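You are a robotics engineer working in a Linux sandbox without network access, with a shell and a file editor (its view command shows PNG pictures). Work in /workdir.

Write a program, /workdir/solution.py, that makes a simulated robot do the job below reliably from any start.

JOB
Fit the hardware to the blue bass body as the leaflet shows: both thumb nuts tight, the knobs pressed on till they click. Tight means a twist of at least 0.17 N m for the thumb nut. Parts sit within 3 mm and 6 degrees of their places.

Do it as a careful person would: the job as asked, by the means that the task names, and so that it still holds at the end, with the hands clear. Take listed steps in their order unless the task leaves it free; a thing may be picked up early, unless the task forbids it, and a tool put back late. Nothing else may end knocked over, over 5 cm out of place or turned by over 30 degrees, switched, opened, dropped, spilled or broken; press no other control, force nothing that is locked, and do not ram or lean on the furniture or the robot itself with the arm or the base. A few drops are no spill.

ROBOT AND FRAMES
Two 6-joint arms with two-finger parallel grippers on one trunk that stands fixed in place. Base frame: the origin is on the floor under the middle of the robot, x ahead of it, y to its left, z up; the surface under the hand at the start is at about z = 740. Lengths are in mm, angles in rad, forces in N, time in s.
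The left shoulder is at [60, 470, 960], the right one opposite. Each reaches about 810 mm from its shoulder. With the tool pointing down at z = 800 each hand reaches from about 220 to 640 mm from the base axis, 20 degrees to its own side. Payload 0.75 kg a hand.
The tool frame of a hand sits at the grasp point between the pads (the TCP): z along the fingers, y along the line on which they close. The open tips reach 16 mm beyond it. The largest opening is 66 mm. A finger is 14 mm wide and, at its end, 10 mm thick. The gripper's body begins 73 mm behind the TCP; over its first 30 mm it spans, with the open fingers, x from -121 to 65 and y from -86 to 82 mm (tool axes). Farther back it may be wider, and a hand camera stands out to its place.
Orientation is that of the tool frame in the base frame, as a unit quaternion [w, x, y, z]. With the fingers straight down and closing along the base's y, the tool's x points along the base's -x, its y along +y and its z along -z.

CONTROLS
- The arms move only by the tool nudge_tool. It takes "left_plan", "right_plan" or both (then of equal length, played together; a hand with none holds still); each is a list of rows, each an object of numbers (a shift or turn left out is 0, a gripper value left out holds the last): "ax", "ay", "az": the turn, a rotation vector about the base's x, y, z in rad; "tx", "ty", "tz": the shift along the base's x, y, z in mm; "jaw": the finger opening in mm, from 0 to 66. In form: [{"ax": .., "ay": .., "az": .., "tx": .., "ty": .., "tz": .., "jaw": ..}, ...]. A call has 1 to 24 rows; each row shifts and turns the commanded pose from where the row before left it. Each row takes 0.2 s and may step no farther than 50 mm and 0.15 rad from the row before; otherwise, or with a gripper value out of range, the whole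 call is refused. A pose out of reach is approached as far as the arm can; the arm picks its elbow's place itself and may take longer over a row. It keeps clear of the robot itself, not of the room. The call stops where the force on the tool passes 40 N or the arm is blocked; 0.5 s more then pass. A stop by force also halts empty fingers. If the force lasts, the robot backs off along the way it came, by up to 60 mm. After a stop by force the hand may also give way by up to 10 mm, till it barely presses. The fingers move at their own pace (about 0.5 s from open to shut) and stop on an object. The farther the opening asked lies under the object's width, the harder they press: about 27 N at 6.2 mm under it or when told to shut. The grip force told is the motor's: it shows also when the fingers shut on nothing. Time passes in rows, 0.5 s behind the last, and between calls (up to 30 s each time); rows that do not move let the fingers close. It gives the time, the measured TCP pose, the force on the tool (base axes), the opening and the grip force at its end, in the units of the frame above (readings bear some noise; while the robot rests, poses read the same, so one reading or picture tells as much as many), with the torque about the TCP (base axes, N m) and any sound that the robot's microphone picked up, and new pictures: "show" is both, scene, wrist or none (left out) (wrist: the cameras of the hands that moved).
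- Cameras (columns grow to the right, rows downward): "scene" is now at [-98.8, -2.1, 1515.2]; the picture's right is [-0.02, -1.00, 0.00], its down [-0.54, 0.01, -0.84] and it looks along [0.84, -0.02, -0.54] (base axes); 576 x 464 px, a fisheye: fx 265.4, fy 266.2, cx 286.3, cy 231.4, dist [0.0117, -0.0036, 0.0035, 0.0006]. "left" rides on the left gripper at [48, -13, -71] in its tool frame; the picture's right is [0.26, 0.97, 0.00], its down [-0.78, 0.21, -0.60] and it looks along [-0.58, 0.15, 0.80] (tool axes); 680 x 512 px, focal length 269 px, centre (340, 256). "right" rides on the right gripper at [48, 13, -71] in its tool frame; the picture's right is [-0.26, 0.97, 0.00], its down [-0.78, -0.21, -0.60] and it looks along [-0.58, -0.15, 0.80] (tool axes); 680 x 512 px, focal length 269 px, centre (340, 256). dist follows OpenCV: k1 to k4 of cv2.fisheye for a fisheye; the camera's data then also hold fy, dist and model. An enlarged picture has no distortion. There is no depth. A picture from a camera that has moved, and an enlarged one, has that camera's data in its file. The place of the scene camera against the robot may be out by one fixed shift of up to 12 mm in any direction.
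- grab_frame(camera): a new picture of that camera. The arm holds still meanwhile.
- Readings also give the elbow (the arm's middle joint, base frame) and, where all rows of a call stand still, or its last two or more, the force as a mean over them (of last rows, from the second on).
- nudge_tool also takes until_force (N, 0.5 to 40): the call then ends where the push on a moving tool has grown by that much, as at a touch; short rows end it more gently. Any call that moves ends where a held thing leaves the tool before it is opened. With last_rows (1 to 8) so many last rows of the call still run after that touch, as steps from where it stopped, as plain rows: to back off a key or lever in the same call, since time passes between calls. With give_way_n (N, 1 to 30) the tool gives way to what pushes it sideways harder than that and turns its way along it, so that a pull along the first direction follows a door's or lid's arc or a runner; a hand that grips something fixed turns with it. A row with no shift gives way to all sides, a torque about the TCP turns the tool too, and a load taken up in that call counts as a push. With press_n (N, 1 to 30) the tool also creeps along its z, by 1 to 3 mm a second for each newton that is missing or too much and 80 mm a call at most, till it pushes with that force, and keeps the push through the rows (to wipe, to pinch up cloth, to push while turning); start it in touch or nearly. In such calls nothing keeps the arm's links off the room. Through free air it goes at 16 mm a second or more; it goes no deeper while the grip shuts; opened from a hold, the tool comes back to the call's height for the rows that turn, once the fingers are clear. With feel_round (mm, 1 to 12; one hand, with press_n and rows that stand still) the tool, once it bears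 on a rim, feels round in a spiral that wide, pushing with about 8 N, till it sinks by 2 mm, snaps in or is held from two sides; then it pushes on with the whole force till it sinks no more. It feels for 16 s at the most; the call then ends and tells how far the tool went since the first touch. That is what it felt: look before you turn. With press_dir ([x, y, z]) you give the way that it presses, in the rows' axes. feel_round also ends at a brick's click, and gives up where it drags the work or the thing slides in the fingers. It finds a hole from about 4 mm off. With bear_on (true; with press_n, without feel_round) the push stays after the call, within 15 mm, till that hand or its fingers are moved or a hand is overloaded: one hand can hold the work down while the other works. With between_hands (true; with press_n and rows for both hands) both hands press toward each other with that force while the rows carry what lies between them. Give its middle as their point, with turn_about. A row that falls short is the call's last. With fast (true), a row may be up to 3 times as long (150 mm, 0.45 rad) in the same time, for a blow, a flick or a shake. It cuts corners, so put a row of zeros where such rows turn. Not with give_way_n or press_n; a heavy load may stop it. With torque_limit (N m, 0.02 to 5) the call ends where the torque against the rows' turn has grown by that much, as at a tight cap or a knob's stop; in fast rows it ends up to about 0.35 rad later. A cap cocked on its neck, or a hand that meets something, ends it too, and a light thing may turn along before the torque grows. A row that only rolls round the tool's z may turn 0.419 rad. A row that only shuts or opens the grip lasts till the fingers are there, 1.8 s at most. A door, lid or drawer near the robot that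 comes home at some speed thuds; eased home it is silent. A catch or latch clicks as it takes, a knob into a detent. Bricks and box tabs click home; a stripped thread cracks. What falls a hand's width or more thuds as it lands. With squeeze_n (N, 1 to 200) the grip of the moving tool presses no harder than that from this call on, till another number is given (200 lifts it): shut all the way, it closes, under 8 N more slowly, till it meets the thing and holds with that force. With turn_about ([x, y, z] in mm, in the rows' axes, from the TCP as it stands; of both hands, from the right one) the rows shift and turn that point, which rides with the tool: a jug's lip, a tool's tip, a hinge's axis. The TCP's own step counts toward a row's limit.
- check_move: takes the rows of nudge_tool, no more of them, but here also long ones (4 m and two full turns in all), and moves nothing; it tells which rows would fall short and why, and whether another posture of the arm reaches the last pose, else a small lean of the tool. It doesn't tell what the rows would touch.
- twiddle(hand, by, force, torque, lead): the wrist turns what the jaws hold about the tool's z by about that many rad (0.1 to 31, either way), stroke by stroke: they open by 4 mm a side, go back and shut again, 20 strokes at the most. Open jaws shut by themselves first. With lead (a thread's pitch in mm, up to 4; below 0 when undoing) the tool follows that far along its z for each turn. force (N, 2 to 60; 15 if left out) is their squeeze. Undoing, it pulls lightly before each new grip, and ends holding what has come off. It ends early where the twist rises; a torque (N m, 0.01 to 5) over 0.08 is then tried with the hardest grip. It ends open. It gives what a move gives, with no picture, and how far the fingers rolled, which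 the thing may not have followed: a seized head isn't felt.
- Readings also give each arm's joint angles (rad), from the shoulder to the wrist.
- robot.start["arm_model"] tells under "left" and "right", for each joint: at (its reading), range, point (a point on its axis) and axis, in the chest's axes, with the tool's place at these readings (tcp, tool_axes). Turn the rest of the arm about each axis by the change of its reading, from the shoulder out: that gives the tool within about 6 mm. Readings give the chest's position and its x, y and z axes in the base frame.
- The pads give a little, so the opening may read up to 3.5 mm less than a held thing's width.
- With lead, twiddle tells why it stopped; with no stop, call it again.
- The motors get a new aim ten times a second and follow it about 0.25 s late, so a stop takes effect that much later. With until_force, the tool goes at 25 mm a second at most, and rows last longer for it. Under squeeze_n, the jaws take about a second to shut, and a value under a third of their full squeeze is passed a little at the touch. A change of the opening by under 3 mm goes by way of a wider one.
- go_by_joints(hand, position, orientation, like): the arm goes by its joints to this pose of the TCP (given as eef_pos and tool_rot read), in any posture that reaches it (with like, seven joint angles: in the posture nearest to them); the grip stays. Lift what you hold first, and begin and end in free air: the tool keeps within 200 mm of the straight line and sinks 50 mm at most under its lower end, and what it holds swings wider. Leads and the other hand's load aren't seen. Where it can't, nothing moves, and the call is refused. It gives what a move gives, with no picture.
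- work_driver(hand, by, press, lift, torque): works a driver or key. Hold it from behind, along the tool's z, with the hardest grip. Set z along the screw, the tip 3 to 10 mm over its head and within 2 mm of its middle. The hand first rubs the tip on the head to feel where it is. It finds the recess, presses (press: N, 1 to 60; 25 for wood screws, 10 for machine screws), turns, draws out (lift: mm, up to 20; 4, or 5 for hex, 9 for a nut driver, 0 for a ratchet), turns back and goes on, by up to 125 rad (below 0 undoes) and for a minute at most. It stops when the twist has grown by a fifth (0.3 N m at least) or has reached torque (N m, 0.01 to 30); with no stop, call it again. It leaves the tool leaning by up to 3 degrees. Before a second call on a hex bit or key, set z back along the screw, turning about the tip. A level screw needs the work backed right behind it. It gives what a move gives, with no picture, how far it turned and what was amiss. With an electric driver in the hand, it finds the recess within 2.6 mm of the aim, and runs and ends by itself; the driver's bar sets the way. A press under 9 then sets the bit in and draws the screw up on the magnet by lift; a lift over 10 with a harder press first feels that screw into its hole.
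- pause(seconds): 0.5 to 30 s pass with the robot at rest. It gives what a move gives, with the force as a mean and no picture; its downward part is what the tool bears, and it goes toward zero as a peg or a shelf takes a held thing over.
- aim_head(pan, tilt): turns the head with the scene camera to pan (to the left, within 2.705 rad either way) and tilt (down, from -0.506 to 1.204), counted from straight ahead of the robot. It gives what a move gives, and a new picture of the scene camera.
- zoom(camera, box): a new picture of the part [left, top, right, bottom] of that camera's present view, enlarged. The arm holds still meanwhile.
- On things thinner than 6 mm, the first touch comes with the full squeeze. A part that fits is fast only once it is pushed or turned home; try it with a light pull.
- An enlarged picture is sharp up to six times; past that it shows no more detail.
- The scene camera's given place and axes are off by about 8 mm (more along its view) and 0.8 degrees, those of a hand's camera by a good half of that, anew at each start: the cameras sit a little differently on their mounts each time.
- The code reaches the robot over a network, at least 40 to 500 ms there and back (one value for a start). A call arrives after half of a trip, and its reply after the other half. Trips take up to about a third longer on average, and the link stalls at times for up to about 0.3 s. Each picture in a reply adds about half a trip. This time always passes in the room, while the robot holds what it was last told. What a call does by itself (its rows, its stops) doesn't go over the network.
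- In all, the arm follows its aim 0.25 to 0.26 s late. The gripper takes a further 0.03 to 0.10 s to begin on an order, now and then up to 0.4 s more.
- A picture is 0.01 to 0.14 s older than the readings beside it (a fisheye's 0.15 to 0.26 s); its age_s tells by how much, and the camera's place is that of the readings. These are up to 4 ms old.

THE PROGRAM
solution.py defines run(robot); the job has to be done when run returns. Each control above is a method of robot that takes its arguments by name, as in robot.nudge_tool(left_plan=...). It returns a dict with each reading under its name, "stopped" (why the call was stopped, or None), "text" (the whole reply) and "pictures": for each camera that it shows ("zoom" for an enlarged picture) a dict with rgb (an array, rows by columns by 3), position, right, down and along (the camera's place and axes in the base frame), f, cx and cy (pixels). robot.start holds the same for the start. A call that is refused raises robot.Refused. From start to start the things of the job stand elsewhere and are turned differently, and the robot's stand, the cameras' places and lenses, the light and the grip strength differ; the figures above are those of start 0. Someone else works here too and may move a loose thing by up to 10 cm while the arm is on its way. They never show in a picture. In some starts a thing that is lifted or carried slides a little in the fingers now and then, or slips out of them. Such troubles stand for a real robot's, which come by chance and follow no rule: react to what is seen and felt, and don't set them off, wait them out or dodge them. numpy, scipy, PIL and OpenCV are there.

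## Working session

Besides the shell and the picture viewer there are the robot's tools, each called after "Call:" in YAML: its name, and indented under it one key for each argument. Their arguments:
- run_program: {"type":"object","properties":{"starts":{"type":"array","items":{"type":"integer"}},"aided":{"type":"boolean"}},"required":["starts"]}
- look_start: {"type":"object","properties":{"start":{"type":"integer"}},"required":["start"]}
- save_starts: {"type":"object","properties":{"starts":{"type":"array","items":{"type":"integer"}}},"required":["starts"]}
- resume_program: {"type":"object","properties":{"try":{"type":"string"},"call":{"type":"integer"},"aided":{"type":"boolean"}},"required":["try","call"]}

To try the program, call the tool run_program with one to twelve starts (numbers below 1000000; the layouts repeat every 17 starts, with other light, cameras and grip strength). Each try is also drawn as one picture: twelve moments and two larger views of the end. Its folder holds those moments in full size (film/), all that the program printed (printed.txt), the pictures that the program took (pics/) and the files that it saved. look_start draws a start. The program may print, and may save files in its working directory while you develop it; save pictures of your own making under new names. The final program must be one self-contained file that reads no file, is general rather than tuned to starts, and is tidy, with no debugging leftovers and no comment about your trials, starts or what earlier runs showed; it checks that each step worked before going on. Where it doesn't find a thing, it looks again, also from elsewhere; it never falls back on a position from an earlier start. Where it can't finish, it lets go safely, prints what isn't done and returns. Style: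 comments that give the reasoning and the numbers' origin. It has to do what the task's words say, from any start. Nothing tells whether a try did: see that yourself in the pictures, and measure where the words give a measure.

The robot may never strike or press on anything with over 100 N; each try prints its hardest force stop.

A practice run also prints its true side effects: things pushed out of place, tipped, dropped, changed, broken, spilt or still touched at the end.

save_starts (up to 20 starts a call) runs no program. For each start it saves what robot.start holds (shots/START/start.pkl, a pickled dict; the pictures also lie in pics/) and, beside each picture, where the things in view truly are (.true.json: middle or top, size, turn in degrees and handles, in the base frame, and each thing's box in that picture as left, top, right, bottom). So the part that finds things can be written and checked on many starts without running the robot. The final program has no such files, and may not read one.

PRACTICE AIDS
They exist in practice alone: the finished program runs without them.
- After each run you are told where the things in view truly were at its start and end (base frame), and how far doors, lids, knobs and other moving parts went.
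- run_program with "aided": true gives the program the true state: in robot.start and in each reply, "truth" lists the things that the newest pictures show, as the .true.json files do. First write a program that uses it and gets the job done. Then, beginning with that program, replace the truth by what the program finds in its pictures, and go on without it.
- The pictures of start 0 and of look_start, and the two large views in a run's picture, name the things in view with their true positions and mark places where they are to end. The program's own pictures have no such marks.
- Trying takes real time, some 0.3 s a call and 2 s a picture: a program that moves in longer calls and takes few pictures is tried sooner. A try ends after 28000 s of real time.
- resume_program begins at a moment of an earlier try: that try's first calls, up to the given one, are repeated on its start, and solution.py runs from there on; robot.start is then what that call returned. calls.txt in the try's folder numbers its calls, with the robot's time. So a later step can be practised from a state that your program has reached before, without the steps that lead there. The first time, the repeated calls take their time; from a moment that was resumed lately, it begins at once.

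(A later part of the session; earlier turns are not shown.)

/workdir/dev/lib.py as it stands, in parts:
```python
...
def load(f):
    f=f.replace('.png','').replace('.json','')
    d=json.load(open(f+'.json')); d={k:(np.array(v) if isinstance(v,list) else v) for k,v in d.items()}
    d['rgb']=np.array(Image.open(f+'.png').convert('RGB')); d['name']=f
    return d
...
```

Call:
run_program:
  starts: [104,105,106,107,108,109,110,111]

```text
start 104: the program ran to its end; ended at 1854 s after 1011 calls; force stops 0; side effects: none; picture: runs/033_start104/film.png
truly, at the start (base frame, mm): pickup middle [326.0, 152.0, 752.0], turned -92.0 degrees; pickup middle [378.0, 249.0, 752.0], turned -119.0 degrees; bridge middle [338.0, -421.0, 747.0], turned -90.0 degrees; saddle middle [569.0, 302.0, 747.0], turned -166.0 degrees; saddle middle [437.0, 352.0, 747.0], turned -89.0 degrees; saddle middle [254.0, 183.0, 747.0], turned 112.0 degrees; saddle middle [522.0, 266.0, 747.0], turned 180.0 degrees; block battery middle [291.0, -494.0, 748.0], turned -175.0 degrees; control plate middle [605.0, -547.0, 756.0], turned 169.0 degrees; thumb rest middle [492.0, 200.0, 747.0], turned 84.0 degrees; thumb nut middle [564.0, -615.0, 747.0], turned -108.0 degrees; dome knob middle [413.0, -505.0, 749.0], turned -74.0 degrees; bass body middle [439.0, -120.0, 767.0], turned -90.0 degrees; diffuser block middle [434.0, 419.0, 792.0], turned -89.0 degrees; diffuser block middle [506.0, 417.0, 792.0], turned -92.0 degrees; diffuser block middle [362.0, 420.0, 792.0], turned -92.0 degrees
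truly, at the end (base frame, mm): pickup middle [437.0, -213.0, 781.0], turned 90.0 degrees; pickup middle [436.0, -124.0, 781.0], turned 90.0 degrees; bridge middle [437.0, -294.0, 789.0], turned -90.0 degrees; saddle middle [446.0, -292.0, 794.0], turned 90.0 degrees; saddle middle [465.0, -291.0, 794.0], turned 90.0 degrees; saddle middle [409.0, -291.0, 794.0], turned 90.0 degrees; saddle middle [427.0, -292.0, 794.0], turned 90.0 degrees; control plate middle [537.0, -235.0, 783.0], turned -90.0 degrees; thumb rest middle [355.0, -168.0, 789.0], turned -90.0 degrees; thumb nut middle [492.0, -289.0, 794.0], turned -170.0 degrees; thumb nut middle [382.0, -289.0, 794.0], turned -44.0 degrees; dome knob middle [537.0, -205.0, 796.0], turned -140.0 degrees; dome knob middle [537.0, -240.0, 796.0], turned 136.0 degrees; dome knob middle [537.0, -170.0, 796.0], turned -147.0 degrees; diffuser block middle [290.0, 416.0, 792.0], turned -91.0 degrees; diffuser block middle [362.0, 420.0, 792.0], turned -92.0 degrees
The saddle: stopped in row 1 (right hand): the held thing left the tool; the commanded pose is now the measured one.
The saddle: stopped in row 9 (right hand): the held thing left the tool; the commanded pose is now the measured one.
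All parts are fitted.

start 105: the program ran to its end; ended at 1736 s after 987 calls; force stops 0; side effects: none; picture: runs/033_start105/film.png
truly, at the start (base frame, mm): pickup middle [318.0, 203.0, 752.0], turned -98.0 degrees; pickup middle [323.0, 304.0, 752.0], turned -162.0 degrees; bridge middle [313.0, -484.0, 747.0], turned -4.0 degrees; saddle middle [622.0, -135.0, 747.0], turned -88.0 degrees; saddle middle [489.0, 192.0, 747.0], turned 115.0 degrees; saddle middle [298.0, 144.0, 747.0], turned -177.0 degrees; block battery middle [473.0, -396.0, 748.0], turned 2.0 degrees; control plate middle [495.0, -519.0, 756.0], turned 83.0 degrees; thumb rest middle [549.0, 192.0, 747.0], turned 73.0 degrees; thumb nut middle [385.0, -437.0, 747.0], turned 19.0 degrees; thumb nut middle [536.0, -396.0, 747.0], turned -126.0 degrees; dome knob middle [604.0, -446.0, 749.0], turned -122.0 degrees; dome knob middle [653.0, -310.0, 749.0], turned 120.0 degrees; dome knob middle [554.0, -596.0, 749.0], turned -116.0 degrees; bass body middle [439.0, -120.0, 767.0], turned -90.0 degrees; diffuser block middle [362.0, 420.0, 792.0], turned -92.0 degrees
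truly, at the end (base frame, mm): pickup middle [435.0, -215.0, 781.0], turned 90.0 degrees; pickup middle [435.0, -125.0, 781.0], turned -90.0 degrees; bridge middle [436.0, -296.0, 789.0], turned -90.0 degrees; saddle middle [408.0, -292.0, 794.0], turned 90.0 degrees; saddle middle [464.0, -293.0, 794.0], turned -90.0 degrees; saddle middle [446.0, -292.0, 794.0], turned -90.0 degrees; control plate middle [535.0, -238.0, 783.0], turned -90.0 degrees; thumb rest middle [354.0, -170.0, 789.0], turned -90.0 degrees; thumb nut middle [380.0, -291.0, 794.0], turned 54.0 degrees; thumb nut middle [490.0, -292.0, 794.0], turned -101.0 degrees; dome knob middle [535.0, -208.0, 796.0], turned 87.0 degrees; dome knob middle [535.0, -173.0, 796.0], turned 179.0 degrees; dome knob middle [535.0, -243.0, 796.0], turned 34.0 degrees; diffuser block middle [290.0, 416.0, 792.0], turned -91.0 degrees; diffuser block middle [362.0, 420.0, 792.0], turned -92.0 degrees; diffuser block middle [434.0, 419.0, 792.0], turned -89.0 degrees
The saddle: something is in the hand's way.
The saddle: the fingers missed it.
All parts are fitted.

start 106: the program ran to its end; ended at 1914 s after 1056 calls; force stops 0; side effects: none; picture: runs/033_start106/film.png
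truly, at the start (base frame, mm): pickup middle [326.0, 204.0, 752.0], turned 89.0 degrees; pickup middle [409.0, 306.0, 752.0], turned -130.0 degrees; bridge middle [306.0, -405.0, 747.0], turned -83.0 degrees; saddle middle [552.0, 151.0, 747.0], turned 62.0 degrees; saddle middle [603.0, 201.0, 747.0], turned -101.0 degrees; saddle middle [570.0, 247.0, 747.0], turned -95.0 degrees; saddle middle [508.0, 265.0, 747.0], turned 61.0 degrees; block battery middle [381.0, -485.0, 748.0], turned -128.0 degrees; control plate middle [487.0, -404.0, 756.0], turned 8.0 degrees; thumb rest middle [444.0, 213.0, 747.0], turned 34.0 degrees; thumb nut middle [387.0, -568.0, 747.0], turned -2.0 degrees; dome knob middle [628.0, -406.0, 749.0], turned -76.0 degrees; dome knob middle [261.0, -563.0, 749.0], turned -28.0 degrees; bass body middle [439.0, -120.0, 767.0], turned -90.0 degrees; diffuser block middle [362.0, 420.0, 792.0], turned -92.0 degrees; diffuser block middle [290.0, 416.0, 792.0], turned -91.0 degrees
truly, at the end (base frame, mm): pickup middle [435.0, -215.0, 781.0], turned -90.0 degrees; pickup middle [437.0, -124.0, 781.0], turned -90.0 degrees; bridge middle [435.0, -295.0, 789.0], turned -90.0 degrees; saddle middle [407.0, -292.0, 794.0], turned -90.0 degrees; saddle middle [426.0, -292.0, 794.0], turned 90.0 degrees; saddle middle [445.0, -291.0, 794.0], turned 90.0 degrees; saddle middle [463.0, -292.0, 794.0], turned -90.0 degrees; control plate middle [535.0, -237.0, 783.0], turned -90.0 degrees; thumb rest middle [355.0, -169.0, 789.0], turned -90.0 degrees; thumb nut middle [381.0, -290.0, 794.0], turned 37.0 degrees; thumb nut middle [491.0, -291.0, 794.0], turned 146.0 degrees; dome knob middle [536.0, -172.0, 796.0], turned 44.0 degrees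; dome knob middle [536.0, -207.0, 796.0], turned 13.0 degrees; dome knob middle [535.0, -242.0, 796.0], turned 156.0 degrees; diffuser block middle [290.0, 416.0, 792.0], turned -91.0 degrees; diffuser block middle [362.0, 420.0, 792.0], turned -92.0 degrees
The pickup: stopped in row 1 (left hand): the held thing left the tool; the commanded pose is now the measured one.
The pickup: stopped in row 1 (left hand): the held thing left the tool; the commanded pose is now the measured one.
The knob: it is no longer where it was.
All parts are fitted.

start 107: the program ran to its end; ended at 2420 s after 1073 calls; force stops 0; side effects: none; picture: runs/033_start107/film.png
truly, at the start (base frame, mm): pickup middle [385.0, 340.0, 752.0], turned 50.0 degrees; pickup middle [288.0, 303.0, 752.0], turned 23.0 degrees; bridge middle [336.0, -426.0, 747.0], turned -94.0 degrees; saddle middle [609.0, 216.0, 747.0], turned 135.0 degrees; saddle middle [388.0, 145.0, 747.0], turned -55.0 degrees; saddle middle [353.0, 268.0, 747.0], turned -27.0 degrees; saddle middle [502.0, 171.0, 747.0], turned -131.0 degrees; block battery middle [631.0, -499.0, 748.0], turned 30.0 degrees; control plate middle [472.0, -485.0, 756.0], turned -67.0 degrees; thumb rest middle [335.0, 174.0, 747.0], turned 62.0 degrees; thumb nut middle [342.0, -538.0, 747.0], turned 126.0 degrees; thumb nut middle [523.0, -598.0, 747.0], turned 90.0 degrees; dome knob middle [281.0, -527.0, 749.0], turned -153.0 degrees; dome knob middle [338.0, -601.0, 749.0], turned 159.0 degrees; bass body middle [439.0, -120.0, 767.0], turned -90.0 degrees; diffuser block middle [290.0, 416.0, 792.0], turned -91.0 degrees
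truly, at the end (base frame, mm): pickup middle [438.0, -124.0, 781.0], turned 90.0 degrees; pickup middle [437.0, -214.0, 781.0], turned 90.0 degrees; bridge middle [437.0, -296.0, 789.0], turned -90.0 degrees; saddle middle [446.0, -292.0, 794.0], turned -90.0 degrees; saddle middle [409.0, -293.0, 794.0], turned -90.0 degrees; saddle middle [465.0, -293.0, 794.0], turned 90.0 degrees; control plate middle [538.0, -236.0, 783.0], turned -90.0 degrees; thumb rest middle [356.0, -170.0, 789.0], turned -90.0 degrees; thumb nut middle [383.0, -291.0, 794.0], turned 161.0 degrees; thumb nut middle [493.0, -291.0, 794.0], turned -138.0 degrees; dome knob middle [538.0, -171.0, 796.0], turned -160.0 degrees; dome knob middle [538.0, -206.0, 796.0], turned 179.0 degrees; dome knob middle [538.0, -241.0, 796.0], turned 11.0 degrees; diffuser block middle [290.0, 416.0, 792.0], turned -91.0 degrees; diffuser block middle [362.0, 420.0, 792.0], turned -92.0 degrees; diffuser block middle [434.0, 420.0, 792.0], turned -89.0 degrees
The bridge: stopped in row 7 (right hand): the held thing left the tool; the commanded pose is now the measured one.
The bridge: stopped in row 4 (right hand): the held thing left the tool; the commanded pose is now the measured one.
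The bridge: stopped in row 4 (right hand): the held thing left the tool; the commanded pose is now the measured one.
The thumb nut: stopped in row 1 (right hand): the held thing left the tool; the commanded pose is now the measured one.
All parts are fitted.

start 108: the program ran to its end; ended at 1109 s after 615 calls; force stops 0; side effects: none; picture: runs/033_start108/film.png
truly, at the start (base frame, mm): pickup middle [414.0, 304.0, 752.0], turned 171.0 degrees; pickup middle [495.0, 304.0, 752.0], turned -15.0 degrees; bridge middle [378.0, -433.0, 747.0], turned -76.0 degrees; saddle middle [496.0, 165.0, 747.0], turned -102.0 degrees; saddle middle [348.0, 333.0, 747.0], turned -115.0 degrees; saddle middle [640.0, -108.0, 747.0], turned 28.0 degrees; saddle middle [391.0, 206.0, 747.0], turned 171.0 degrees; block battery middle [668.0, -447.0, 748.0], turned -145.0 degrees; control plate middle [499.0, -464.0, 756.0], turned -95.0 degrees; thumb rest middle [627.0, 185.0, 747.0], turned 147.0 degrees; thumb nut middle [641.0, -511.0, 747.0], turned 171.0 degrees; thumb nut middle [457.0, -579.0, 747.0], turned 85.0 degrees; dome knob middle [384.0, -576.0, 749.0], turned 30.0 degrees; dome knob middle [331.0, -594.0, 749.0], turned 137.0 degrees; bass body middle [439.0, -120.0, 767.0], turned -90.0 degrees; diffuser block middle [290.0, 416.0, 792.0], turned -91.0 degrees
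truly, at the end (base frame, mm): pickup middle [414.0, 304.0, 752.0], turned 171.0 degrees; pickup middle [495.0, 304.0, 752.0], turned -15.0 degrees; bridge middle [437.0, -295.0, 789.0], turned -90.0 degrees; saddle middle [446.0, -293.0, 794.0], turned -90.0 degrees; saddle middle [661.0, -45.0, 747.0], turned 32.0 degrees; block battery middle [668.0, -447.0, 748.0], turned -145.0 degrees; control plate middle [499.0, -464.0, 756.0], turned -95.0 degrees; thumb rest middle [627.0, 185.0, 747.0], turned 147.0 degrees; thumb nut middle [492.0, -291.0, 794.0], turned 165.0 degrees; thumb nut middle [382.0, -291.0, 794.0], turned 112.0 degrees; dome knob middle [384.0, -576.0, 749.0], turned 30.0 degrees; dome knob middle [587.0, -609.0, 749.0], turned 168.0 degrees; dome knob middle [331.0, -594.0, 749.0], turned 137.0 degrees; diffuser block middle [290.0, 416.0, 792.0], turned -91.0 degrees; diffuser block middle [362.0, 420.0, 792.0], turned -92.0 degrees; diffuser block middle [434.0, 420.0, 792.0], turned -89.0 degrees
The saddle: stopped in row 1 (left hand): the held thing left the tool; the commanded pose is now the measured one.
The saddle: the saddle can be neither gripped nor pushed.
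The saddle: the saddle can be neither gripped nor pushed.
The saddle: the saddle can be neither gripped nor pushed.
The saddle: the saddle can be neither gripped nor pushed.
The saddle: the saddle can be neither gripped nor pushed.
The saddle: the saddle can be neither gripped nor pushed.
The saddle: the saddle can be neither gripped nor pushed.
The saddle: the saddle can be neither gripped nor pushed.
The saddle: the saddle can be neither gripped nor pushed.
The saddle: the saddle can be neither gripped nor pushed.
The saddle: the saddle can be neither gripped nor pushed.
The saddle: the saddle can be neither gripped nor pushed.
Stopped: gave up on the saddle.
Not fitted: saddle, pickup, pickup, thumb rest, battery, control plate, knob, knob, knob.

start 109: the program ran to its end; ended at 1595 s after 947 calls; force stops 0; side effects: none; picture: runs/033_start109/film.png
truly, at the start (base frame, mm): pickup middle [305.0, 300.0, 752.0], turned -91.0 degrees; pickup middle [588.0, 178.0, 752.0], turned 166.0 degrees; bridge middle [364.0, -422.0, 747.0], turned -91.0 degrees; saddle middle [476.0, 191.0, 747.0], turned -52.0 degrees; saddle middle [473.0, 307.0, 747.0], turned 93.0 degrees; saddle middle [381.0, 179.0, 747.0], turned 156.0 degrees; saddle middle [366.0, 241.0, 747.0], turned -152.0 degrees; block battery middle [431.0, -538.0, 748.0], turned -43.0 degrees; control plate middle [500.0, -475.0, 756.0], turned -92.0 degrees; thumb rest middle [563.0, 326.0, 747.0], turned -155.0 degrees; thumb nut middle [291.0, -526.0, 747.0], turned 111.0 degrees; dome knob middle [336.0, -581.0, 749.0], turned 175.0 degrees; diffuser block middle [434.0, 419.0, 792.0], turned -89.0 degrees; diffuser block middle [506.0, 417.0, 792.0], turned -92.0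 degrees; diffuser block middle [362.0, 420.0, 792.0], turned -92.0 degrees; diffuser block middle [578.0, 418.0, 792.0], turned -88.0 degrees
truly, at the end (base frame, mm): pickup middle [438.0, -124.0, 781.0], turned -90.0 degrees; pickup middle [437.0, -213.0, 781.0], turned 90.0 degrees; bridge middle [437.0, -295.0, 789.0], turned -90.0 degrees; saddle middle [465.0, -292.0, 794.0], turned -91.0 degrees; saddle middle [409.0, -291.0, 794.0], turned -90.0 degrees; saddle middle [447.0, -292.0, 794.0], turned -90.0 degrees; control plate middle [537.0, -236.0, 783.0], turned -91.0 degrees; thumb rest middle [355.0, -169.0, 789.0], turned 90.0 degrees; thumb nut middle [491.0, -290.0, 794.0], turned 177.0 degrees; thumb nut middle [381.0, -290.0, 794.0], turned -90.0 degrees; dome knob middle [537.0, -206.0, 796.0], turned -167.0 degrees; dome knob middle [537.0, -241.0, 796.0], turned -6.0 degrees; dome knob middle [538.0, -171.0, 796.0], turned -129.0 degrees; diffuser block middle [290.0, 416.0, 792.0], turned -91.0 degrees; diffuser block middle [362.0, 420.0, 792.0], turned -92.0 degrees; diffuser block middle [434.0, 419.0, 792.0], turned -89.0 degrees
All parts are fitted.

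start 110: the program ran to its end; ended at 1900 s after 973 calls; force stops 0; side effects: none; picture: runs/033_start110/film.png
truly, at the start (base frame, mm): pickup middle [300.0, 201.0, 752.0], turned -63.0 degrees; pickup middle [367.0, 336.0, 752.0], turned -169.0 degrees; bridge middle [307.0, -402.0, 747.0], turned -89.0 degrees; saddle middle [424.0, 370.0, 747.0], turned 142.0 degrees; saddle middle [469.0, 302.0, 747.0], turned 83.0 degrees; saddle middle [401.0, 242.0, 747.0], turned -80.0 degrees; saddle middle [672.0, 207.0, 747.0], turned -173.0 degrees; block battery middle [605.0, -588.0, 748.0], turned 111.0 degrees; control plate middle [455.0, -470.0, 756.0], turned -75.0 degrees; thumb rest middle [523.0, 186.0, 747.0], turned 147.0 degrees; thumb nut middle [339.0, -521.0, 747.0], turned 105.0 degrees; thumb nut middle [594.0, -421.0, 747.0], turned 98.0 degrees; dome knob middle [370.0, -465.0, 749.0], turned 25.0 degrees; bass body middle [439.0, -120.0, 767.0], turned -90.0 degrees; diffuser block middle [290.0, 416.0, 792.0], turned -91.0 degrees; diffuser block middle [362.0, 420.0, 792.0], turned -92.0 degrees
truly, at the end (base frame, mm): pickup middle [437.0, -215.0, 781.0], turned 90.0 degrees; pickup middle [436.0, -125.0, 781.0], turned -90.0 degrees; bridge middle [436.0, -295.0, 789.0], turned -90.0 degrees; saddle middle [465.0, -292.0, 794.0], turned 90.0 degrees; saddle middle [446.0, -292.0, 794.0], turned -90.0 degrees; saddle middle [426.0, -292.0, 794.0], turned 90.0 degrees; control plate middle [537.0, -237.0, 783.0], turned -90.0 degrees; thumb rest middle [355.0, -170.0, 789.0], turned 90.0 degrees; thumb nut middle [382.0, -290.0, 794.0], turned 138.0 degrees; thumb nut middle [492.0, -291.0, 794.0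], turned 124.0 degrees; dome knob middle [537.0, -172.0, 796.0], turned -155.0 degrees; dome knob middle [537.0, -207.0, 796.0], turned -78.0 degrees; dome knob middle [537.0, -242.0, 796.0], turned 141.0 degrees; diffuser block middle [290.0, 416.0, 792.0], turned -91.0 degrees; diffuser block middle [362.0, 420.0, 792.0], turned -92.0 degrees; diffuser block middle [434.0, 419.0, 792.0], turned -89.0 degrees
The saddle: it isn't seen in its place.
All parts are fitted.

start 111: the program ran to its end; ended at 1760 s after 985 calls; force stops 1, the hardest at 40 N; side effects: none; picture: runs/033_start111/film.png
truly, at the start (base frame, mm): pickup middle [452.0, 306.0, 752.0], turned 145.0 degrees; pickup middle [323.0, 179.0, 752.0], turned 131.0 degrees; bridge middle [308.0, -465.0, 747.0], turned -96.0 degrees; saddle middle [244.0, 265.0, 747.0], turned -1.0 degrees; saddle middle [251.0, 21.0, 747.0], turned -111.0 degrees; saddle middle [283.0, 338.0, 747.0], turned -100.0 degrees; saddle middle [458.0, 150.0, 747.0], turned 155.0 degrees; block battery middle [410.0, -550.0, 748.0], turned -69.0 degrees; control plate middle [571.0, -524.0, 756.0], turned 22.0 degrees; thumb rest middle [593.0, 197.0, 747.0], turned -132.0 degrees; thumb nut middle [416.0, -477.0, 747.0], turned 148.0 degrees; dome knob middle [634.0, -319.0, 749.0], turned -110.0 degrees; dome knob middle [722.0, -555.0, 749.0], turned -70.0 degrees; bass body middle [439.0, -120.0, 767.0], turned -90.0 degrees; diffuser block middle [362.0, 420.0, 792.0], turned -92.0 degrees; diffuser block middle [434.0, 419.0, 792.0], turned -89.0 degrees
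truly, at the end (base frame, mm): pickup middle [435.0, -124.0, 781.0], turned -91.0 degrees; pickup middle [433.0, -214.0, 781.0], turned -91.0 degrees; bridge middle [431.0, -295.0, 789.0], turned -91.0 degrees; saddle middle [440.0, -293.0, 794.0], turned 89.0 degrees; saddle middle [460.0, -292.0, 794.0], turned -91.0 degrees; control plate middle [533.0, -238.0, 783.0], turned -90.0 degrees; thumb rest middle [352.0, -168.0, 789.0], turned -91.0 degrees; thumb nut middle [487.0, -292.0, 794.0], turned -174.0 degrees; thumb nut middle [377.0, -290.0, 794.0], turned 133.0 degrees; dome knob middle [533.0, -173.0, 796.0], turned 13.0 degrees; dome knob middle [533.0, -243.0, 796.0], turned 20.0 degrees; dome knob middle [533.0, -208.0, 796.0], turned -45.0 degrees; diffuser block middle [290.0, 416.0, 792.0], turned -91.0 degrees; diffuser block middle [362.0, 420.0, 792.0], turned -92.0 degrees; diffuser block middle [434.0, 419.0, 792.0], turned -89.0 degrees; diffuser block middle [290.0, 499.0, 767.0], turned -88.0 degrees
The thumb nut: stopped in row 7 (right hand): the held thing left the tool; the commanded pose is now the measured one.
The thumb nut: stopped in row 3 (right hand): the force on the tool passed its limit at 40 N (the readings are from after the stop); the commanded pose is now the measured one.
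All parts are fitted.
```

View /workdir/runs/033_start108/film.png

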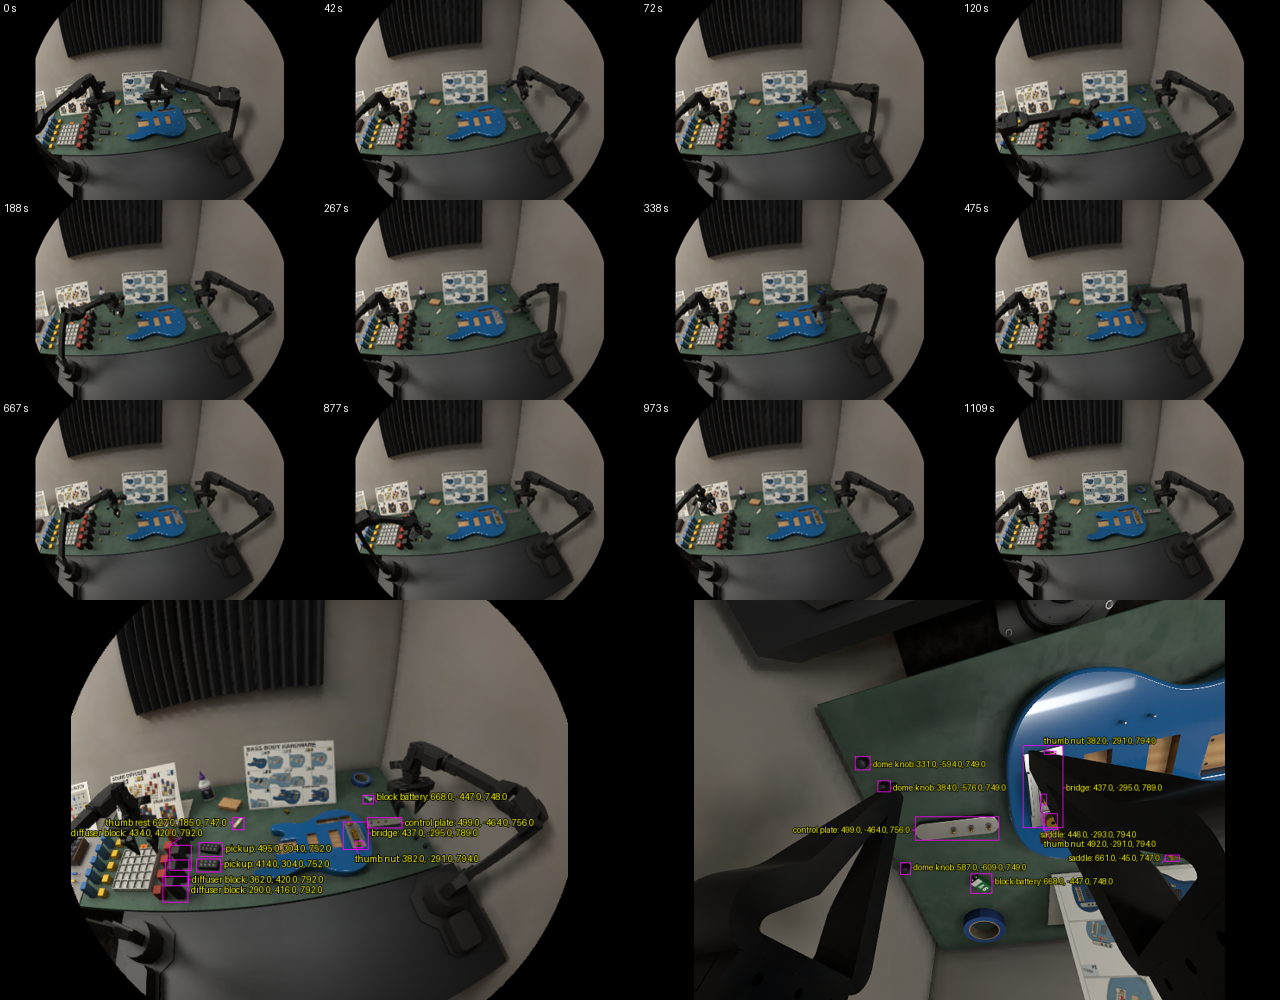

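```bash
cd /workdir && cat src/85_fetch.py && ls runs/033_start108/pics | tail -40 | tr '\n' ' '
```

```text
# ---------------------------------------------------------------------------
# Fetching the parts
# ---------------------------------------------------------------------------

class Handling(Searching):
    def sight_part(self, arm, part):
        """Gives a loose part's pose as it is seen from right above it."""
        kind, view, fallen = part.kind, self.rig.look(arm, part.points(), 10), lie_of(part.T) > 0

        def fitted(T, height):
            return Fit([view], kind.shape, T, kind.doubt(T, 4, height, 0.5 + 0.2 * lean_of(T), 3))

        # A small outline, or one without the top's marks, tells the height worse than the map does.
        height = 0.3 if fallen else min(1.5, kind.size[0] / 45)
        fit = fitted(part.T, height)
        note("hover", kind.name, [round(float(fit.support), 2)], fit.count, tw(inverse(part.T) @ fit.T)); draw(fit, [view], "hover_" + kind.name)  #dev
        for turn, margin in [((0, 0, np.pi), 0.04)] * (kind.turns == 1) + [((np.pi, 0, 0), 0.15)] * fallen:
            other = fitted(part.T @ turn_about(kind.middle, turn), height)
            if self.convincing(other) and other.support > fit.support + margin:
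                part.T = self.settled(kind, other.T)
                raise Trouble("it lies the other way round")
        # Dark bevels make a part look smaller, which a greater distance makes up for.
        if not self.convincing(fit) and not self.convincing(fitted(fit.T, 4)):
            self.lose(part)
            raise Trouble("it is no longer where it was")
        return fit.T

    def lose(self, part):
        self.loose.remove(part)
        self.last_seen = [part.middle()]

    @contextlib.contextmanager
    def noting_blocks(self, T):
        """If the hand is blocked on its way to T, later plans shun that pose."""
        try:
            yield
        except Blocked:
            self.blocked.append(T)
            raise

    def descend(self, arm, T, height, opening):
        """Brings the fingers down to T from this height over it."""
        self.rig.approach(arm, raised(T, height), tolerance(2, 5, 2, 2), step=15, jaw=opening)
        self.rig.approach(arm, T, tolerance(0.9, 1, 1, 1.2), PAD, step=5)
        note("grip at", deg6(arm.error(T, PAD)))  #dev

    def reach_for(self, arm, part, start, opening):
        """Lowers the fingers to a pose in the part's frame, as the part is seen from above; gives that pose."""
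        self.update()
        self.travel(arm, raised(part.T @ start, HOVER))
        T = self.sight_part(arm, part) @ start
        with self.noting_blocks(T):
            self.descend(arm, T, np.ptp(part.points()[:, 2]), opening)
        return T

    def pick(self, arm, part, grip):
        self.grasp(arm, part, grip, self.reach_for(arm, part, grip.start, grip.opening))

    def grasp(self, arm, part, grip, T):
        """Shuts the fingers, which were sent to T, on a part and lifts it."""
        self.lose(part)
        self.rig.set_jaw(arm, 0, squeeze_n=FULL)
        note("width", arm.width, arm.grip)  #dev
        if not grip.width - 3.5 < arm.width < grip.span + 2.5:
            raise Trouble("the fingers missed it")
        # Shutting squares and centres the part between the fingers, but doesn't move it along them.
        part.arm, part.grip, part.T = arm, grip, inverse(grip.T)
        part.T[[0, 2], 3] += (inverse(arm.tool()) @ T)[[0, 2]] @ np.r_[PAD, 1] - PAD[[0, 2]]
        self.held = part
        self.update()
        self.rig.line(arm, raised(T, 35), 10)

    def gripping(self):
        return self.held is not None and self.held.arm.width > 0.6 * self.held.grip.width

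    def check_hold(self):
        """Sees how the part lies in the fingers now, and tells whether that could be made out.
        It may have slid along the pads, or turned about the line between them."""
        part, arm = self.held, self.held.arm
        if not self.gripping():
            raise Trouble(f"the {part.kind.name} has left the fingers")
        view = self.rig.look(arm, apply(arm.tool(), part.points()), 12)
        view.camera = arm.mount
        to_part, fits = adjoint(inverse(part.T) @ pose(PAD - (0, 0, 4))), []
        for mm, degrees in ((1.2, 1.5), (4, 9)):
            cov = to_part @ spread((mm, 0.6, mm), (degrees / 3, degrees, degrees / 3)) @ to_part.T
            fits.append(Fit([view], part.kind.shape, part.T, cov))
            note("held", part.kind.name, fits[-1].support, fits[-1].count, tw(inverse(part.T) @ fits[-1].T), arm.width); draw(fits[-1], [view], "held%d" % mm)  #dev
        # A match that lies beyond the fingertips is false, since they do hold the part.
        fit = self.likelier(*fits) if apply(fits[1].T, part.kind.points)[:, 2].min() < TIP - 2 else fits[0]
        if self.convincing(fit):
            part.T = fit.T
        return self.convincing(fit)

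    def let_go(self):
        arm = self.held.arm
        self.rig.relax(arm)
        self.held = None
        self.rig.set_jaw(arm, min(OPEN, arm.width + 6), squeeze_n=FULL)
        self.rig.lift(arm, 25)

    def set_down(self, place):
        part, arm = self.held, self.held.arm
        self.travel(arm, raised(place @ part.grip.landing @ inverse(part.T), 35))
        seen = self.check_hold()
        T = place @ part.grip.landing @ inverse(part.T)
        with self.noting_blocks(T):
            self.rig.approach(arm, raised(T, 4 if seen else 15), tolerance(2, 1.5, 1.5, 2), part.T[:3, 3])
            self.rig.line(arm, raised(T, -1.5), 2, free=False)
        note("set down", deg6(arm.error(T, part.T[:3, 3])))  #dev
        if not self.gripping():
            raise Trouble(f"the {part.kind.name} has left the fingers")
        now = arm.tool() @ part.T
        self.last_seen.insert(0, apply(now, part.kind.middle))
        self.let_go()
        if seen and np.allclose(part.grip.landing, np.eye(4)):
            self.last_seen = []
            self.adopt(Part(part.kind, flat_pose(*now[:2, 3], place[2, 3], yaw_of(now))))

    def put_away(self):
        """Sets the held part down on a free place, so that it can be taken anew."""
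        part, options = self.held, []
        for place in itertools.islice(self.planner.free_places(part.kind, (part.arm, self.rig.right)), 600):
            options.append(self.planner.placing(part.arm, part.kind, part.grip, place, part.T))
            if options[-1][0] < 5 + self.whim + len(options) / 20:
                break
        cost, end = min(options, key=lambda option: option[0], default=(np.inf, None))
        if cost == np.inf:
            raise Trouble(f"there is no room to set the {part.kind.name} down")
        self.set_down(end)

    def shove(self, part):
        """Pushes a part that can't be gripped where it lies to where it can, or else farthest from there."""
        kind, rig, options, ends = part.kind, self.rig, [], {}
        grips_there = any_grips(kind, part.T)
        self.update(without=part)
        for arm in rig.arms:
            for cost, start, opening, shift in self.planner.shoves(arm, kind, part.T):
                if tuple(shift) not in ends:
                    there = pose(shift) @ part.T
                    picks = [pick for hand in rig.arms for pick in self.planner.picks(hand, there, grips_there)]
                    ends[tuple(shift)] = min([pick[0] for pick in picks] + [35 - np.linalg.norm(shift) / 6])
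                cost += ends[tuple(shift)] + np.linalg.norm(shift) / 30 + self.whim * RANDOM.random()
                options.append((cost, arm, start, opening, shift))
        if not options:
            raise Trouble(f"the {kind.name} can be neither gripped nor pushed")
        _, arm, start, opening, shift = min(options, key=lambda option: option[0])
        note("shove", _, arm.side, shift, opening)  #dev
        T = self.reach_for(arm, part, start, opening)
        self.lose(part)
        self.last_seen.insert(0, part.middle() + shift)
        rig.line(arm, pose(shift) @ T, 4, free=False)
        rig.line(arm, pose(shift - 6 * unit(shift)) @ T, 4, free=False)
        rig.lift(arm, 40)

    def fetch(self, seat):
        """Gets a part for a seat into the right hand, or a step nearer to that; the nearest
        comes first, since one that has gone astray may be in the way."""
        goal = self.body @ seat.release()
        parts = [part for part in self.loose if part.kind is seat.kind]
        parts.sort(key=lambda part: np.linalg.norm(part.middle() - goal[:3, 3]))
        if not any(self.bring(part, goal) for part in parts):
            self.shove(parts[0])

    def bring(self, part, goal):
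        """A part that the right hand can't take in a grip that suits its seat is first set
        down where it can. Tells whether there was a way."""
        kind, right, lie = part.kind, self.rig.right, lie_of(part.T)
        self.update(without=part)
        fitting = self.planner.fitting_grips(right, kind, goal)
        direct = [] if lie else self.planner.picks(right, part.T, fitting)
        note("direct", kind.name, tw(part.T), fitting[0][0] if fitting else None, direct[0][0] if direct else None)  #dev
        if not direct or direct[0][0] > fitting[0][0] + 6 + self.whim:
            options = [(arm, self.planner.picks(arm, part.T, any_grips(kind, part.T))) for arm in self.rig.arms]
            for arm, picks in sorted(options, key=lambda option: option[1][0][0] if option[1] else np.inf):
                cost, grip, place = self.planner.relay(arm, kind, picks, right, fitting)
                if cost < (direct[0][0] if direct else np.inf):
                    note("relay", arm.side, cost, picks[0][0], tw(place), "tilt", np.degrees(grip.tilt), "lands", tilt_of(grip.landing), lie_of(grip.rests))  #dev
                    self.pick(arm, part, grip)
                    self.set_down(place)
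                    return True
        if direct:
            self.pick(right, part, direct[0][1])
        return bool(direct)
629_right.json 629_right.png 631_right.json 631_right.png 633_right.json 633_right.png 635_right.json 635_right.png 637_right.json 637_right.png 639_right.json 639_right.png 641_right.json 641_right.png 643_right.json 643_right.png 645_right.json 645_right.png 647_right.json 647_right.png 649_right.json 649_right.png 651_right.json 651_right.png 653_right.json 653_right.png 655_right.json 655_right.png 657_right.json 657_right.png 659_right.json 659_right.png 662_right.json 662_right.png 664_right.json 664_right.png 666_right.json 666_right.png 668_right.json 668_right.png 
```

```bash
cd /workdir && cat runs/033_start108/calls.txt | tail -130 | awk '{printf "%s:%s ", $1,$4}' | fold -w 200; echo; python3 - <<'E'
import glob,json,numpy as np,os
fs=sorted(glob.glob('/workdir/runs/033_start108/pics/*.json'),key=lambda f:int(os.path.basename(f).split('_')[0]))
for f in fs:
    d=json.load(open(f))
    if 'position' not in d: continue
    p=np.array(d['position']); v=np.array([661,-45,747])-p
    z=v@np.array(d['along'])
    if z>0:
        u=d['cx']+d['f']*(v@np.array(d['right']))/z; w=d['cy']+d['f']*(v@np.array(d['down']))/z
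        if 0<u<680 and 0<w<512 and np.linalg.norm(v)<330 and int(os.path.basename(f).split('_')[0])>380: print(os.path.basename(f),int(np.linalg.norm(v)),int(u),int(w),int(d['f']),end=' | ')
E
```

```text
486:nudge_tool 487:nudge_tool 488:nudge_tool 489:nudge_tool 490:nudge_tool 491:nudge_tool 492:nudge_tool 493:grab_frame 494:nudge_tool 495:grab_frame 496:nudge_tool 497:nudge_tool 498:zoom 499:nudge_t
ool 500:nudge_tool 501:nudge_tool 502:nudge_tool 503:nudge_tool 504:nudge_tool 505:nudge_tool 506:nudge_tool 507:nudge_tool 508:nudge_tool 509:grab_frame 510:zoom 511:zoom 512:nudge_tool 513:nudge_too
l 514:nudge_tool 515:nudge_tool 516:nudge_tool 517:nudge_tool 518:nudge_tool 519:nudge_tool 520:nudge_tool 521:nudge_tool 522:nudge_tool 523:nudge_tool 524:grab_frame 525:zoom 526:nudge_tool 527:nudge
_tool 528:grab_frame 529:zoom 530:nudge_tool 531:nudge_tool 532:nudge_tool 533:grab_frame 534:nudge_tool 535:grab_frame 536:nudge_tool 537:grab_frame 538:nudge_tool 539:grab_frame 540:nudge_tool 541:g
rab_frame 542:nudge_tool 543:nudge_tool 544:grab_frame 545:nudge_tool 546:grab_frame 547:nudge_tool 548:grab_frame 549:nudge_tool 550:grab_frame 551:nudge_tool 552:grab_frame 553:nudge_tool 554:grab_f
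rame 555:nudge_tool 556:grab_frame 557:nudge_tool 558:nudge_tool 559:grab_frame 560:nudge_tool 561:grab_frame 562:nudge_tool 563:zoom 564:nudge_tool 565:zoom 566:nudge_tool 567:zoom 568:nudge_tool 569
:grab_frame 570:nudge_tool 571:grab_frame 572:nudge_tool 573:grab_frame 574:nudge_tool 575:grab_frame 576:nudge_tool 577:grab_frame 578:nudge_tool 579:grab_frame 580:nudge_tool 581:grab_frame 582:nudg
e_tool 583:grab_frame 584:nudge_tool 585:grab_frame 586:nudge_tool 587:grab_frame 588:nudge_tool 589:grab_frame 590:nudge_tool 591:grab_frame 592:nudge_tool 593:grab_frame 594:nudge_tool 595:grab_fram
e 596:nudge_tool 597:grab_frame 598:nudge_tool 599:grab_frame 600:nudge_tool 601:grab_frame 602:nudge_tool 603:grab_frame 604:nudge_tool 605:grab_frame 606:nudge_tool 607:grab_frame 608:nudge_tool 609
:grab_frame 610:nudge_tool 611:grab_frame 612:nudge_tool 613:grab_frame 614:nudge_tool 615:grab_frame 
614_zoom.json 169 325 226 655 | 616_zoom.json 228 304 224 887 | 618_zoom.json 299 315 230 1095 | 
```

```bash
cd /workdir && cat src/70_plan.py
```

```text
# ---------------------------------------------------------------------------
# Planning grips and routes
# ---------------------------------------------------------------------------

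HOVER = 55.0  # from this high over a grip the camera sees the part clear of the fingers
RANDOM = np.random.default_rng(0)
GAZE = unit(np.array([-0.26, 0, 1]))  # the middle of what the open fingers leave in sight (tool axes)
TILTS = np.radians([0, 10, -10, 20, -20, 24, -24, 27, -27, 30, -30, 33, -35, 36, 40])
RIGHTING = (85, 72, 60, 47)  # by so many degrees the hand may turn a part that has fallen over


def alike(kind, T):
    """The poses in which a part looks as it does at T."""
    count = kind.turns or 12
    return [T @ flat_pose(yaw=2 * np.pi * k / count) for k in range(count)]


class Grip:
    """The fingers come to `start`, open by `opening`, and hold the part at T, shut to `width`.
    Both are poses of the tool in the part's frame; they differ if the fingers come askew and
    turn the part square to them. The lowest corner of their tips is level with `point`. A part
    that lies at `lying` when it is taken is let go at `landing`, and topples from there to `rests`."""

    def __init__(self, point, heading, tilt, skew, width, pad=PAD[0], lying=np.eye(4)):
        # The hold is 4 mm up the pads; leaning lowers a corner of their 10 mm wide tips.
        point = point + np.array([0, 0, 4 * np.cos(tilt) + 5 * abs(np.sin(tilt))])
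        self.T, self.start = (inverse(lying) @ pose(point - axes @ (pad, 0, TIP - 4), axes)
                              for axes in (tool_axes(heading, tilt), tool_axes(heading + skew, tilt)))
        self.landing = self.rests = np.eye(4)
        self.width, self.tilt = width, tilt
        self.span = (width + 14 * abs(np.sin(skew))) / np.cos(skew)
        self.opening = min(OPEN, self.span + 12)
        self.cost = 5 * abs(tilt) + 6 * abs(skew)


@functools.cache
def grips(kind, final):
    """The ways to hold an upright part. A final grip is the one that fits it, so it is nearly
    upright and leaves room for the seat's rim; for a nut it is on the axis of the wrist's roll."""
    rounds = np.radians(np.arange(0, 360, 15))
    if final and kind is NUT:
        return [Grip(kind.hold, heading, 0, 0, kind.width, pad=0.3) for heading in rounds]
    hold = kind.hold if final or kind is PLATE else np.minimum(kind.hold, (99, 99, 5.5))
    found = []
    for across in (0, 1) if kind.turns and not final else [kind.across]:
        width, length = kind.size[across], kind.size[1 - across]
        headings = np.pi / 2 * (1 - across) + np.array([0, np.pi]) if kind.turns else rounds
        # Beyond the diagonal, the fingers would turn the part the wrong way.
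        skews = [s for s in np.radians([0, 15, -15, 30, -30, 45, -45]) if abs(s) < np.arctan2(length, width) - 0.15]
        shifts = [k * min(0.3 * length, 20) * np.eye(3)[1 - across] for k in (0, 1, -1)]
        if final or not kind.turns:
            skews, shifts = [0], shifts[:1]
        if not final and kind not in (BRIDGE, PLATE):
            shifts += [shift + (0, 0, 2.5) for shift in shifts] + [np.array([0, 0, kind.size[2] - 2.5 - hold[2]])]
        for heading, tilt, skew, shift in itertools.product(headings, TILTS[:5] if final else TILTS, skews, shifts):
            grip = Grip(hold + shift, heading, tilt, skew, width)
            grip.cost += 2.5 * np.count_nonzero(shift[:2]) + shift[2]
            if grip.span < OPEN - 8:
                found.append(grip)
    if kind is BRIDGE and not final:
        # Where it lies against something, the fingers still fit into its outer wells, round the ribs.
        for heading, tilt in itertools.product((np.pi / 2, -np.pi / 2), TILTS[:5]):
            grip = Grip((0, -0.85, 5), heading, tilt, 0, 40.5)
            grip.opening, grip.cost = 46.5, grip.cost + 8
            found.append(grip)
    return sorted(found, key=lambda grip: grip.cost)


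@functools.cache
def righting_grips(kind, lie, angles=RIGHTING + (0,)):
    """The ways to take a part that has fallen over, and to set it down turned so far toward
    upright that it topples the rest of the way. One on its top gets onto its side first.
    Where there is no room for that, it is only moved, if need be by its very top."""
    lying, found = kind.resting(LIES[lie]), []
    size, on_top = np.ptp(apply(lying, kind.points), axis=0), lie == len(LIES) - 1
    pivots = np.vstack([np.eye(2, 3), -np.eye(2, 3)]) if on_top else [unit(rotation_vector(LIES[lie][:3, :3]))]
    for pivot, degrees in itertools.product(pivots, angles):
        excess = degrees - np.degrees(np.arctan2(size[:2] @ abs(pivot[1::-1]), size[2]))
        if degrees and excess < 9:
            continue
        landing, rests = (flat_pose(*kind.middle[:2]) @ kind.resting(pose(axes=rotation(-angle * pivot)) @ lying)
                          for angle in np.radians([degrees, 90 * (degrees > 0)]))
        # A round part on its side would be squeezed out by fingers that don't reach below its axis.
        higher = size[2] - (9 if degrees else 2.5) if kind.turns or on_top else size[2] / 2 - 3
        for quarter, tilt, height in itertools.product(range(4), TILTS, (size[2] / 2 - 5, higher)):
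            grip = Grip((0, 0, height), quarter * np.pi / 2, tilt, 0, size[1 - quarter % 2], lying=lying)
            grip.landing, grip.rests = landing, rests
            grip.cost += 100 / excess if degrees else 13
            lowest = [apply(landing @ grip.T, points)[:, 2].min() for points in (HAND, finger_points(grip.opening))]
            if grip.span < OPEN - 4 and lowest[0] > 8 and lowest[1] > 0.5:
                found.append(grip)
    return sorted(found, key=lambda grip: grip.cost)


def any_grips(kind, T):
    """The grips by which a part at T can be moved, with their costs."""
    return [(grip.cost, grip) for grip in (righting_grips(kind, lie_of(T)) if lie_of(T) else grips(kind, False))]


class Planner:
    """A new attempt is to go another way: up to `whim` is added to the grips' costs at random,
    and the poses of the tool that have proved `blocked` are shunned."""

    def __init__(self, bench, body, obstacles, whim, blocked):
        self.bench, self.body, self.obstacles, self.whim, self.blocked = bench, body, obstacles, whim, blocked
        self.rightings = {}

    def strain(self, arm, T, jaw):
        """The cost of working at T: infinite if it can't be done, else growing with a lack of
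        room and with an elbow that is nearly straight or a wrist near its end."""
        if not arm.may_reach(T):
            return np.inf
        hand = self.obstacles.around(apply(T, HAND))
        fingers = self.obstacles.beside(apply(T, finger_points(jaw)))
        q = arm.joints_for(T) if hand > 3 and fingers > 1 else None
        if q is None or arm.joints_for(raised(T, HOVER), q) is None:
            return np.inf
        shunned = sum(max(0, 12 - np.linalg.norm((T - other) @ (0, 30, -40, 1)) / 2) for other in self.blocked)
        cramped = max(0, 22 - hand) / 3 + max(0, 8 - fingers) / 1.5
        return shunned + cramped + 5 * max(0, 0.9 - q[2]) + 2 * max(0, abs(q[5]) - 2.2)

    def picks(self, arm, P, rated):
        """The best of some grips on a part at P. Both lists hold cost and grip, the best first."""
        found = []
        for cost, grip in rated:
            if len(found) >= 16 and cost > found[0][0] + 3:
                break
            cost += self.strain(arm, P @ grip.start, grip.opening) + self.whim * RANDOM.random()
            if cost < np.inf:
                found = sorted(found + [(cost, grip)], key=lambda pick: pick[0])
        return found[:16]

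    def righting(self, arm, kind, P):
        """The cost of taking a part at P so as to turn it upright; 30 stands for no way."""
        key = (arm, P.round(2).tobytes())
        if lie_of(P) and key not in self.rightings:
            best = 30
            for grip in righting_grips(kind, lie_of(P), RIGHTING):
                if grip.cost < best:
                    best = min(best, grip.cost + self.strain(arm, P @ grip.start, grip.opening))
            self.rightings[key] = best
        return self.rightings.get(key, 0)

    def placing(self, arm, kind, grip, goal, held=None):
        """The cost of bringing a part to the goal in this grip, and the turn that suits best.
        `held` is the part's pose in the hand, where that has been seen."""
        tool = grip.landing @ (grip.T if held is None else inverse(held))
        options = [(self.strain(arm, T @ tool, grip.width + 2), T) for T in alike(kind, goal)]
        options = [(cost + (cost < np.inf and self.righting(arm, kind, T @ grip.rests)), T) for cost, T in options]
        return min(options, key=lambda option: option[0])

    def fitting_grips(self, arm, kind, goal):
        """The final grips that can bring a part to its goal, with their costs, the best first."""
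        known, rated = {}, []
        for grip in grips(kind, True):
            key = grip if kind.turns else grip.tilt
            if key not in known:
                known[key] = self.placing(arm, kind, grip, goal)[0]
            rated.append((grip.cost + known[key], grip))
        return sorted((pair for pair in rated if pair[0] < np.inf), key=lambda pair: pair[0])

    def free_places(self, kind, arms):
        """Poses for a part on the bare bench or on the body's flat face, those first that have
        most room and that the arms reach with most ease."""
        grid, obstacles = self.bench.grid, self.obstacles
        face = grid.distance(~grid.polygon(apply(self.body, BODY_OUTLINE), False)) > 14
        for pocket in POCKETS + [NECK_POCKET]:
            face &= ~grid.polygon(apply(self.body, pocket_corners(pocket, 6)))
        ease = np.max([abs(np.linalg.norm(grid.xy - arm.shoulder[:2], axis=2) - 400) for arm in arms], 0)
        spots = []
        for flat, z in ((self.bench.inland > 20, self.bench.level), (face, self.body[2, 3])):
            from_things = obstacles.distances[..., np.searchsorted(obstacles.levels, z + 1)]
            room = np.minimum(grid.distance(~flat) + 20, from_things)
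            score = np.where(flat & (room > 20) & (ease < 250), ease - 2 * np.minimum(room, 60), np.inf)[::10, ::10]
            spots += [(value, xy, z, flat) for value, xy in zip(score.ravel(), grid.xy[::10, ::10].reshape(-1, 2))
                      if value < np.inf]
        for _, xy, z, flat in sorted(spots, key=lambda spot: spot[0] + 10 * self.whim * RANDOM.random()):
            for degrees in range(0, 360 // kind.turns, 20) if kind.turns else [0]:
                T = flat_pose(*xy, z, np.radians(degrees)) @ kind.resting(np.eye(4))
                under = apply(T, kind.points[kind.points[:, 2] == 0])
                if flat[grid.index(under)].all() and obstacles.beside(under) > 14:
                    yield T

    def relay(self, arm, kind, picks, fitter, fitting):
        """The cost, grip and place of the best way to set a part down where the fitting arm
        can take it in one of the fitting grips."""
        best, count = (np.inf, None, None), 0
        for place in itertools.islice(self.free_places(kind, (arm, fitter)), 600 if picks else 0):
            onward = self.picks(fitter, place, fitting[:24])
            for cost, grip in picks if onward else ():
                if cost + onward[0][0] < best[0]:
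                    placing, end = self.placing(arm, kind, grip, place)
                    best = min(best, (cost + placing + onward[0][0], grip, end), key=lambda option: option[0])
            count += best[0] < np.inf
            if count > (40 if kind.turns else 3):
                break
        return best

    def shoves(self, arm, kind, P):
        """The ways to push a part at P along one of its sides with the edges of both fingers,
        each as cost, the tool's first pose in the part's frame, the opening and the shift."""
        points, middle = apply(P, kind.points), apply(P, kind.middle)
        core = points - 5 * unit((points - middle) * (1, 1, 0)) + (0, 0, 3)  # it may graze what it lies against
        side = P[:2, np.argmin(abs(P[2, :3]))]
        for heading in np.arctan2(side[1], side[0]) + np.radians(range(0, 360, 90 if kind.turns else 30)):
            ahead, across, _ = rotation((0, 0, heading)).T
            opening = min(36, 0.4 * np.ptp(points @ across))
            tip = middle + ahead * (((points - middle) @ ahead).min() - 13)
            tip[2] = points[:, 2].min() + min(kind.hold[2], 3)
            starts = [pose(tip + (0, 0, 5 * abs(np.sin(tilt))) - axes @ PAD, axes) for tilt in TILTS[:5]
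                      for axes in (tool_axes(heading, tilt), tool_axes(heading + np.pi, tilt))]
            for shift in np.outer(range(20, 121, 20), ahead):
                if self.obstacles.beside(core + shift) == 0 or self.bench.margin(core + shift) < 15:
                    break
                for T in starts:
                    cost = self.strain(arm, T, opening) + self.strain(arm, pose(shift + 8 * ahead) @ T, opening)
                    if cost < np.inf:
                        yield cost + tilt_of(T @ LIES[-1]) / 10, inverse(P) @ T, opening, shift + 8 * ahead

    def viewpoints(self, arm, target, distance):
        """Poses of the tool from which its camera looks at the target: the steepest first, and
        from farther off where there is no room."""
        bearing = np.arctan2(*(target - arm.shoulder)[1::-1])
        points = np.vstack([HAND, finger_points(OPEN)])
        for stretch, tilt, turn in corners((1, 1.3, 1.7), (0, 20, -20, 35, 50), (0, 45, -45, 90, -90, 135, -135)):
            axes = tool_axes(bearing + np.radians(turn), np.radians(tilt))
            T = pose(target - axes @ (GAZE * distance * stretch + arm.mount[:3, 3]), axes)
            if self.obstacles.around(apply(T, points)) > 25 and arm.joints_for(T) is not None:
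                yield T

    def route(self, arm, goal, points):
        """Joint angles that lead to the goal with room round the given points of the tool's
        frame: by as low a way as there is, drawn in toward the robot if need be."""
        end = arm.joints_for(goal, easy=False)
        if end is None:
            raise Trouble("a pose is out of reach")
        home = np.array([340.0, 0.6 * arm.shoulder[1]])
        for room, inward, level in corners((20, 6), (0, 0.35, 0.8), (0, 70, 100, 130, 170, 220, 280, 340)):
            legs = []
            for T, q in ((arm.tool(), arm.q), (goal, end)):
                rise = max(0, self.bench.level + level - T[2, 3])
                ways = [raised(T, z) for z in np.linspace(0, rise, int(rise / 60) + 2)[1:]]
                ways += [flat_pose(*inward * (home - T[:2, 3])) @ ways[-1]] * int(inward > 0)
                legs.append([arm.joints_for(way, q, easy=False) for way in ways if not np.allclose(way, T, atol=2)])
            path = legs[0] + legs[1][::-1] + [end]
            if all(q is not None for q in path) and self.clear(arm, path, points, room):
                return path
        raise Trouble("no clear route")

    def clear(self, arm, path, points, room):
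        """Whether a path keeps this room. Right over a cramped end, it need keep no more than is there."""
        ends = [apply(arm.tool(q), points) for q in (arm.q, path[-1])]
        gaps = [self.obstacles.around(end) - 3 for end in ends]
        for a, b in zip([arm.q] + path, path):
            for q in np.linspace(a, b, int((abs(b - a) / (1, 1, 1, 2, 2, 4)).max() / 0.025) + 2)[1:]:
                now = apply(arm.tool(q), points)
                needed = min(gap + 0.2 * abs(now - end)[:, :2].max() for gap, end in zip(gaps, ends))
                if self.obstacles.around(now) < min(room, needed):
                    return False
        return True
```

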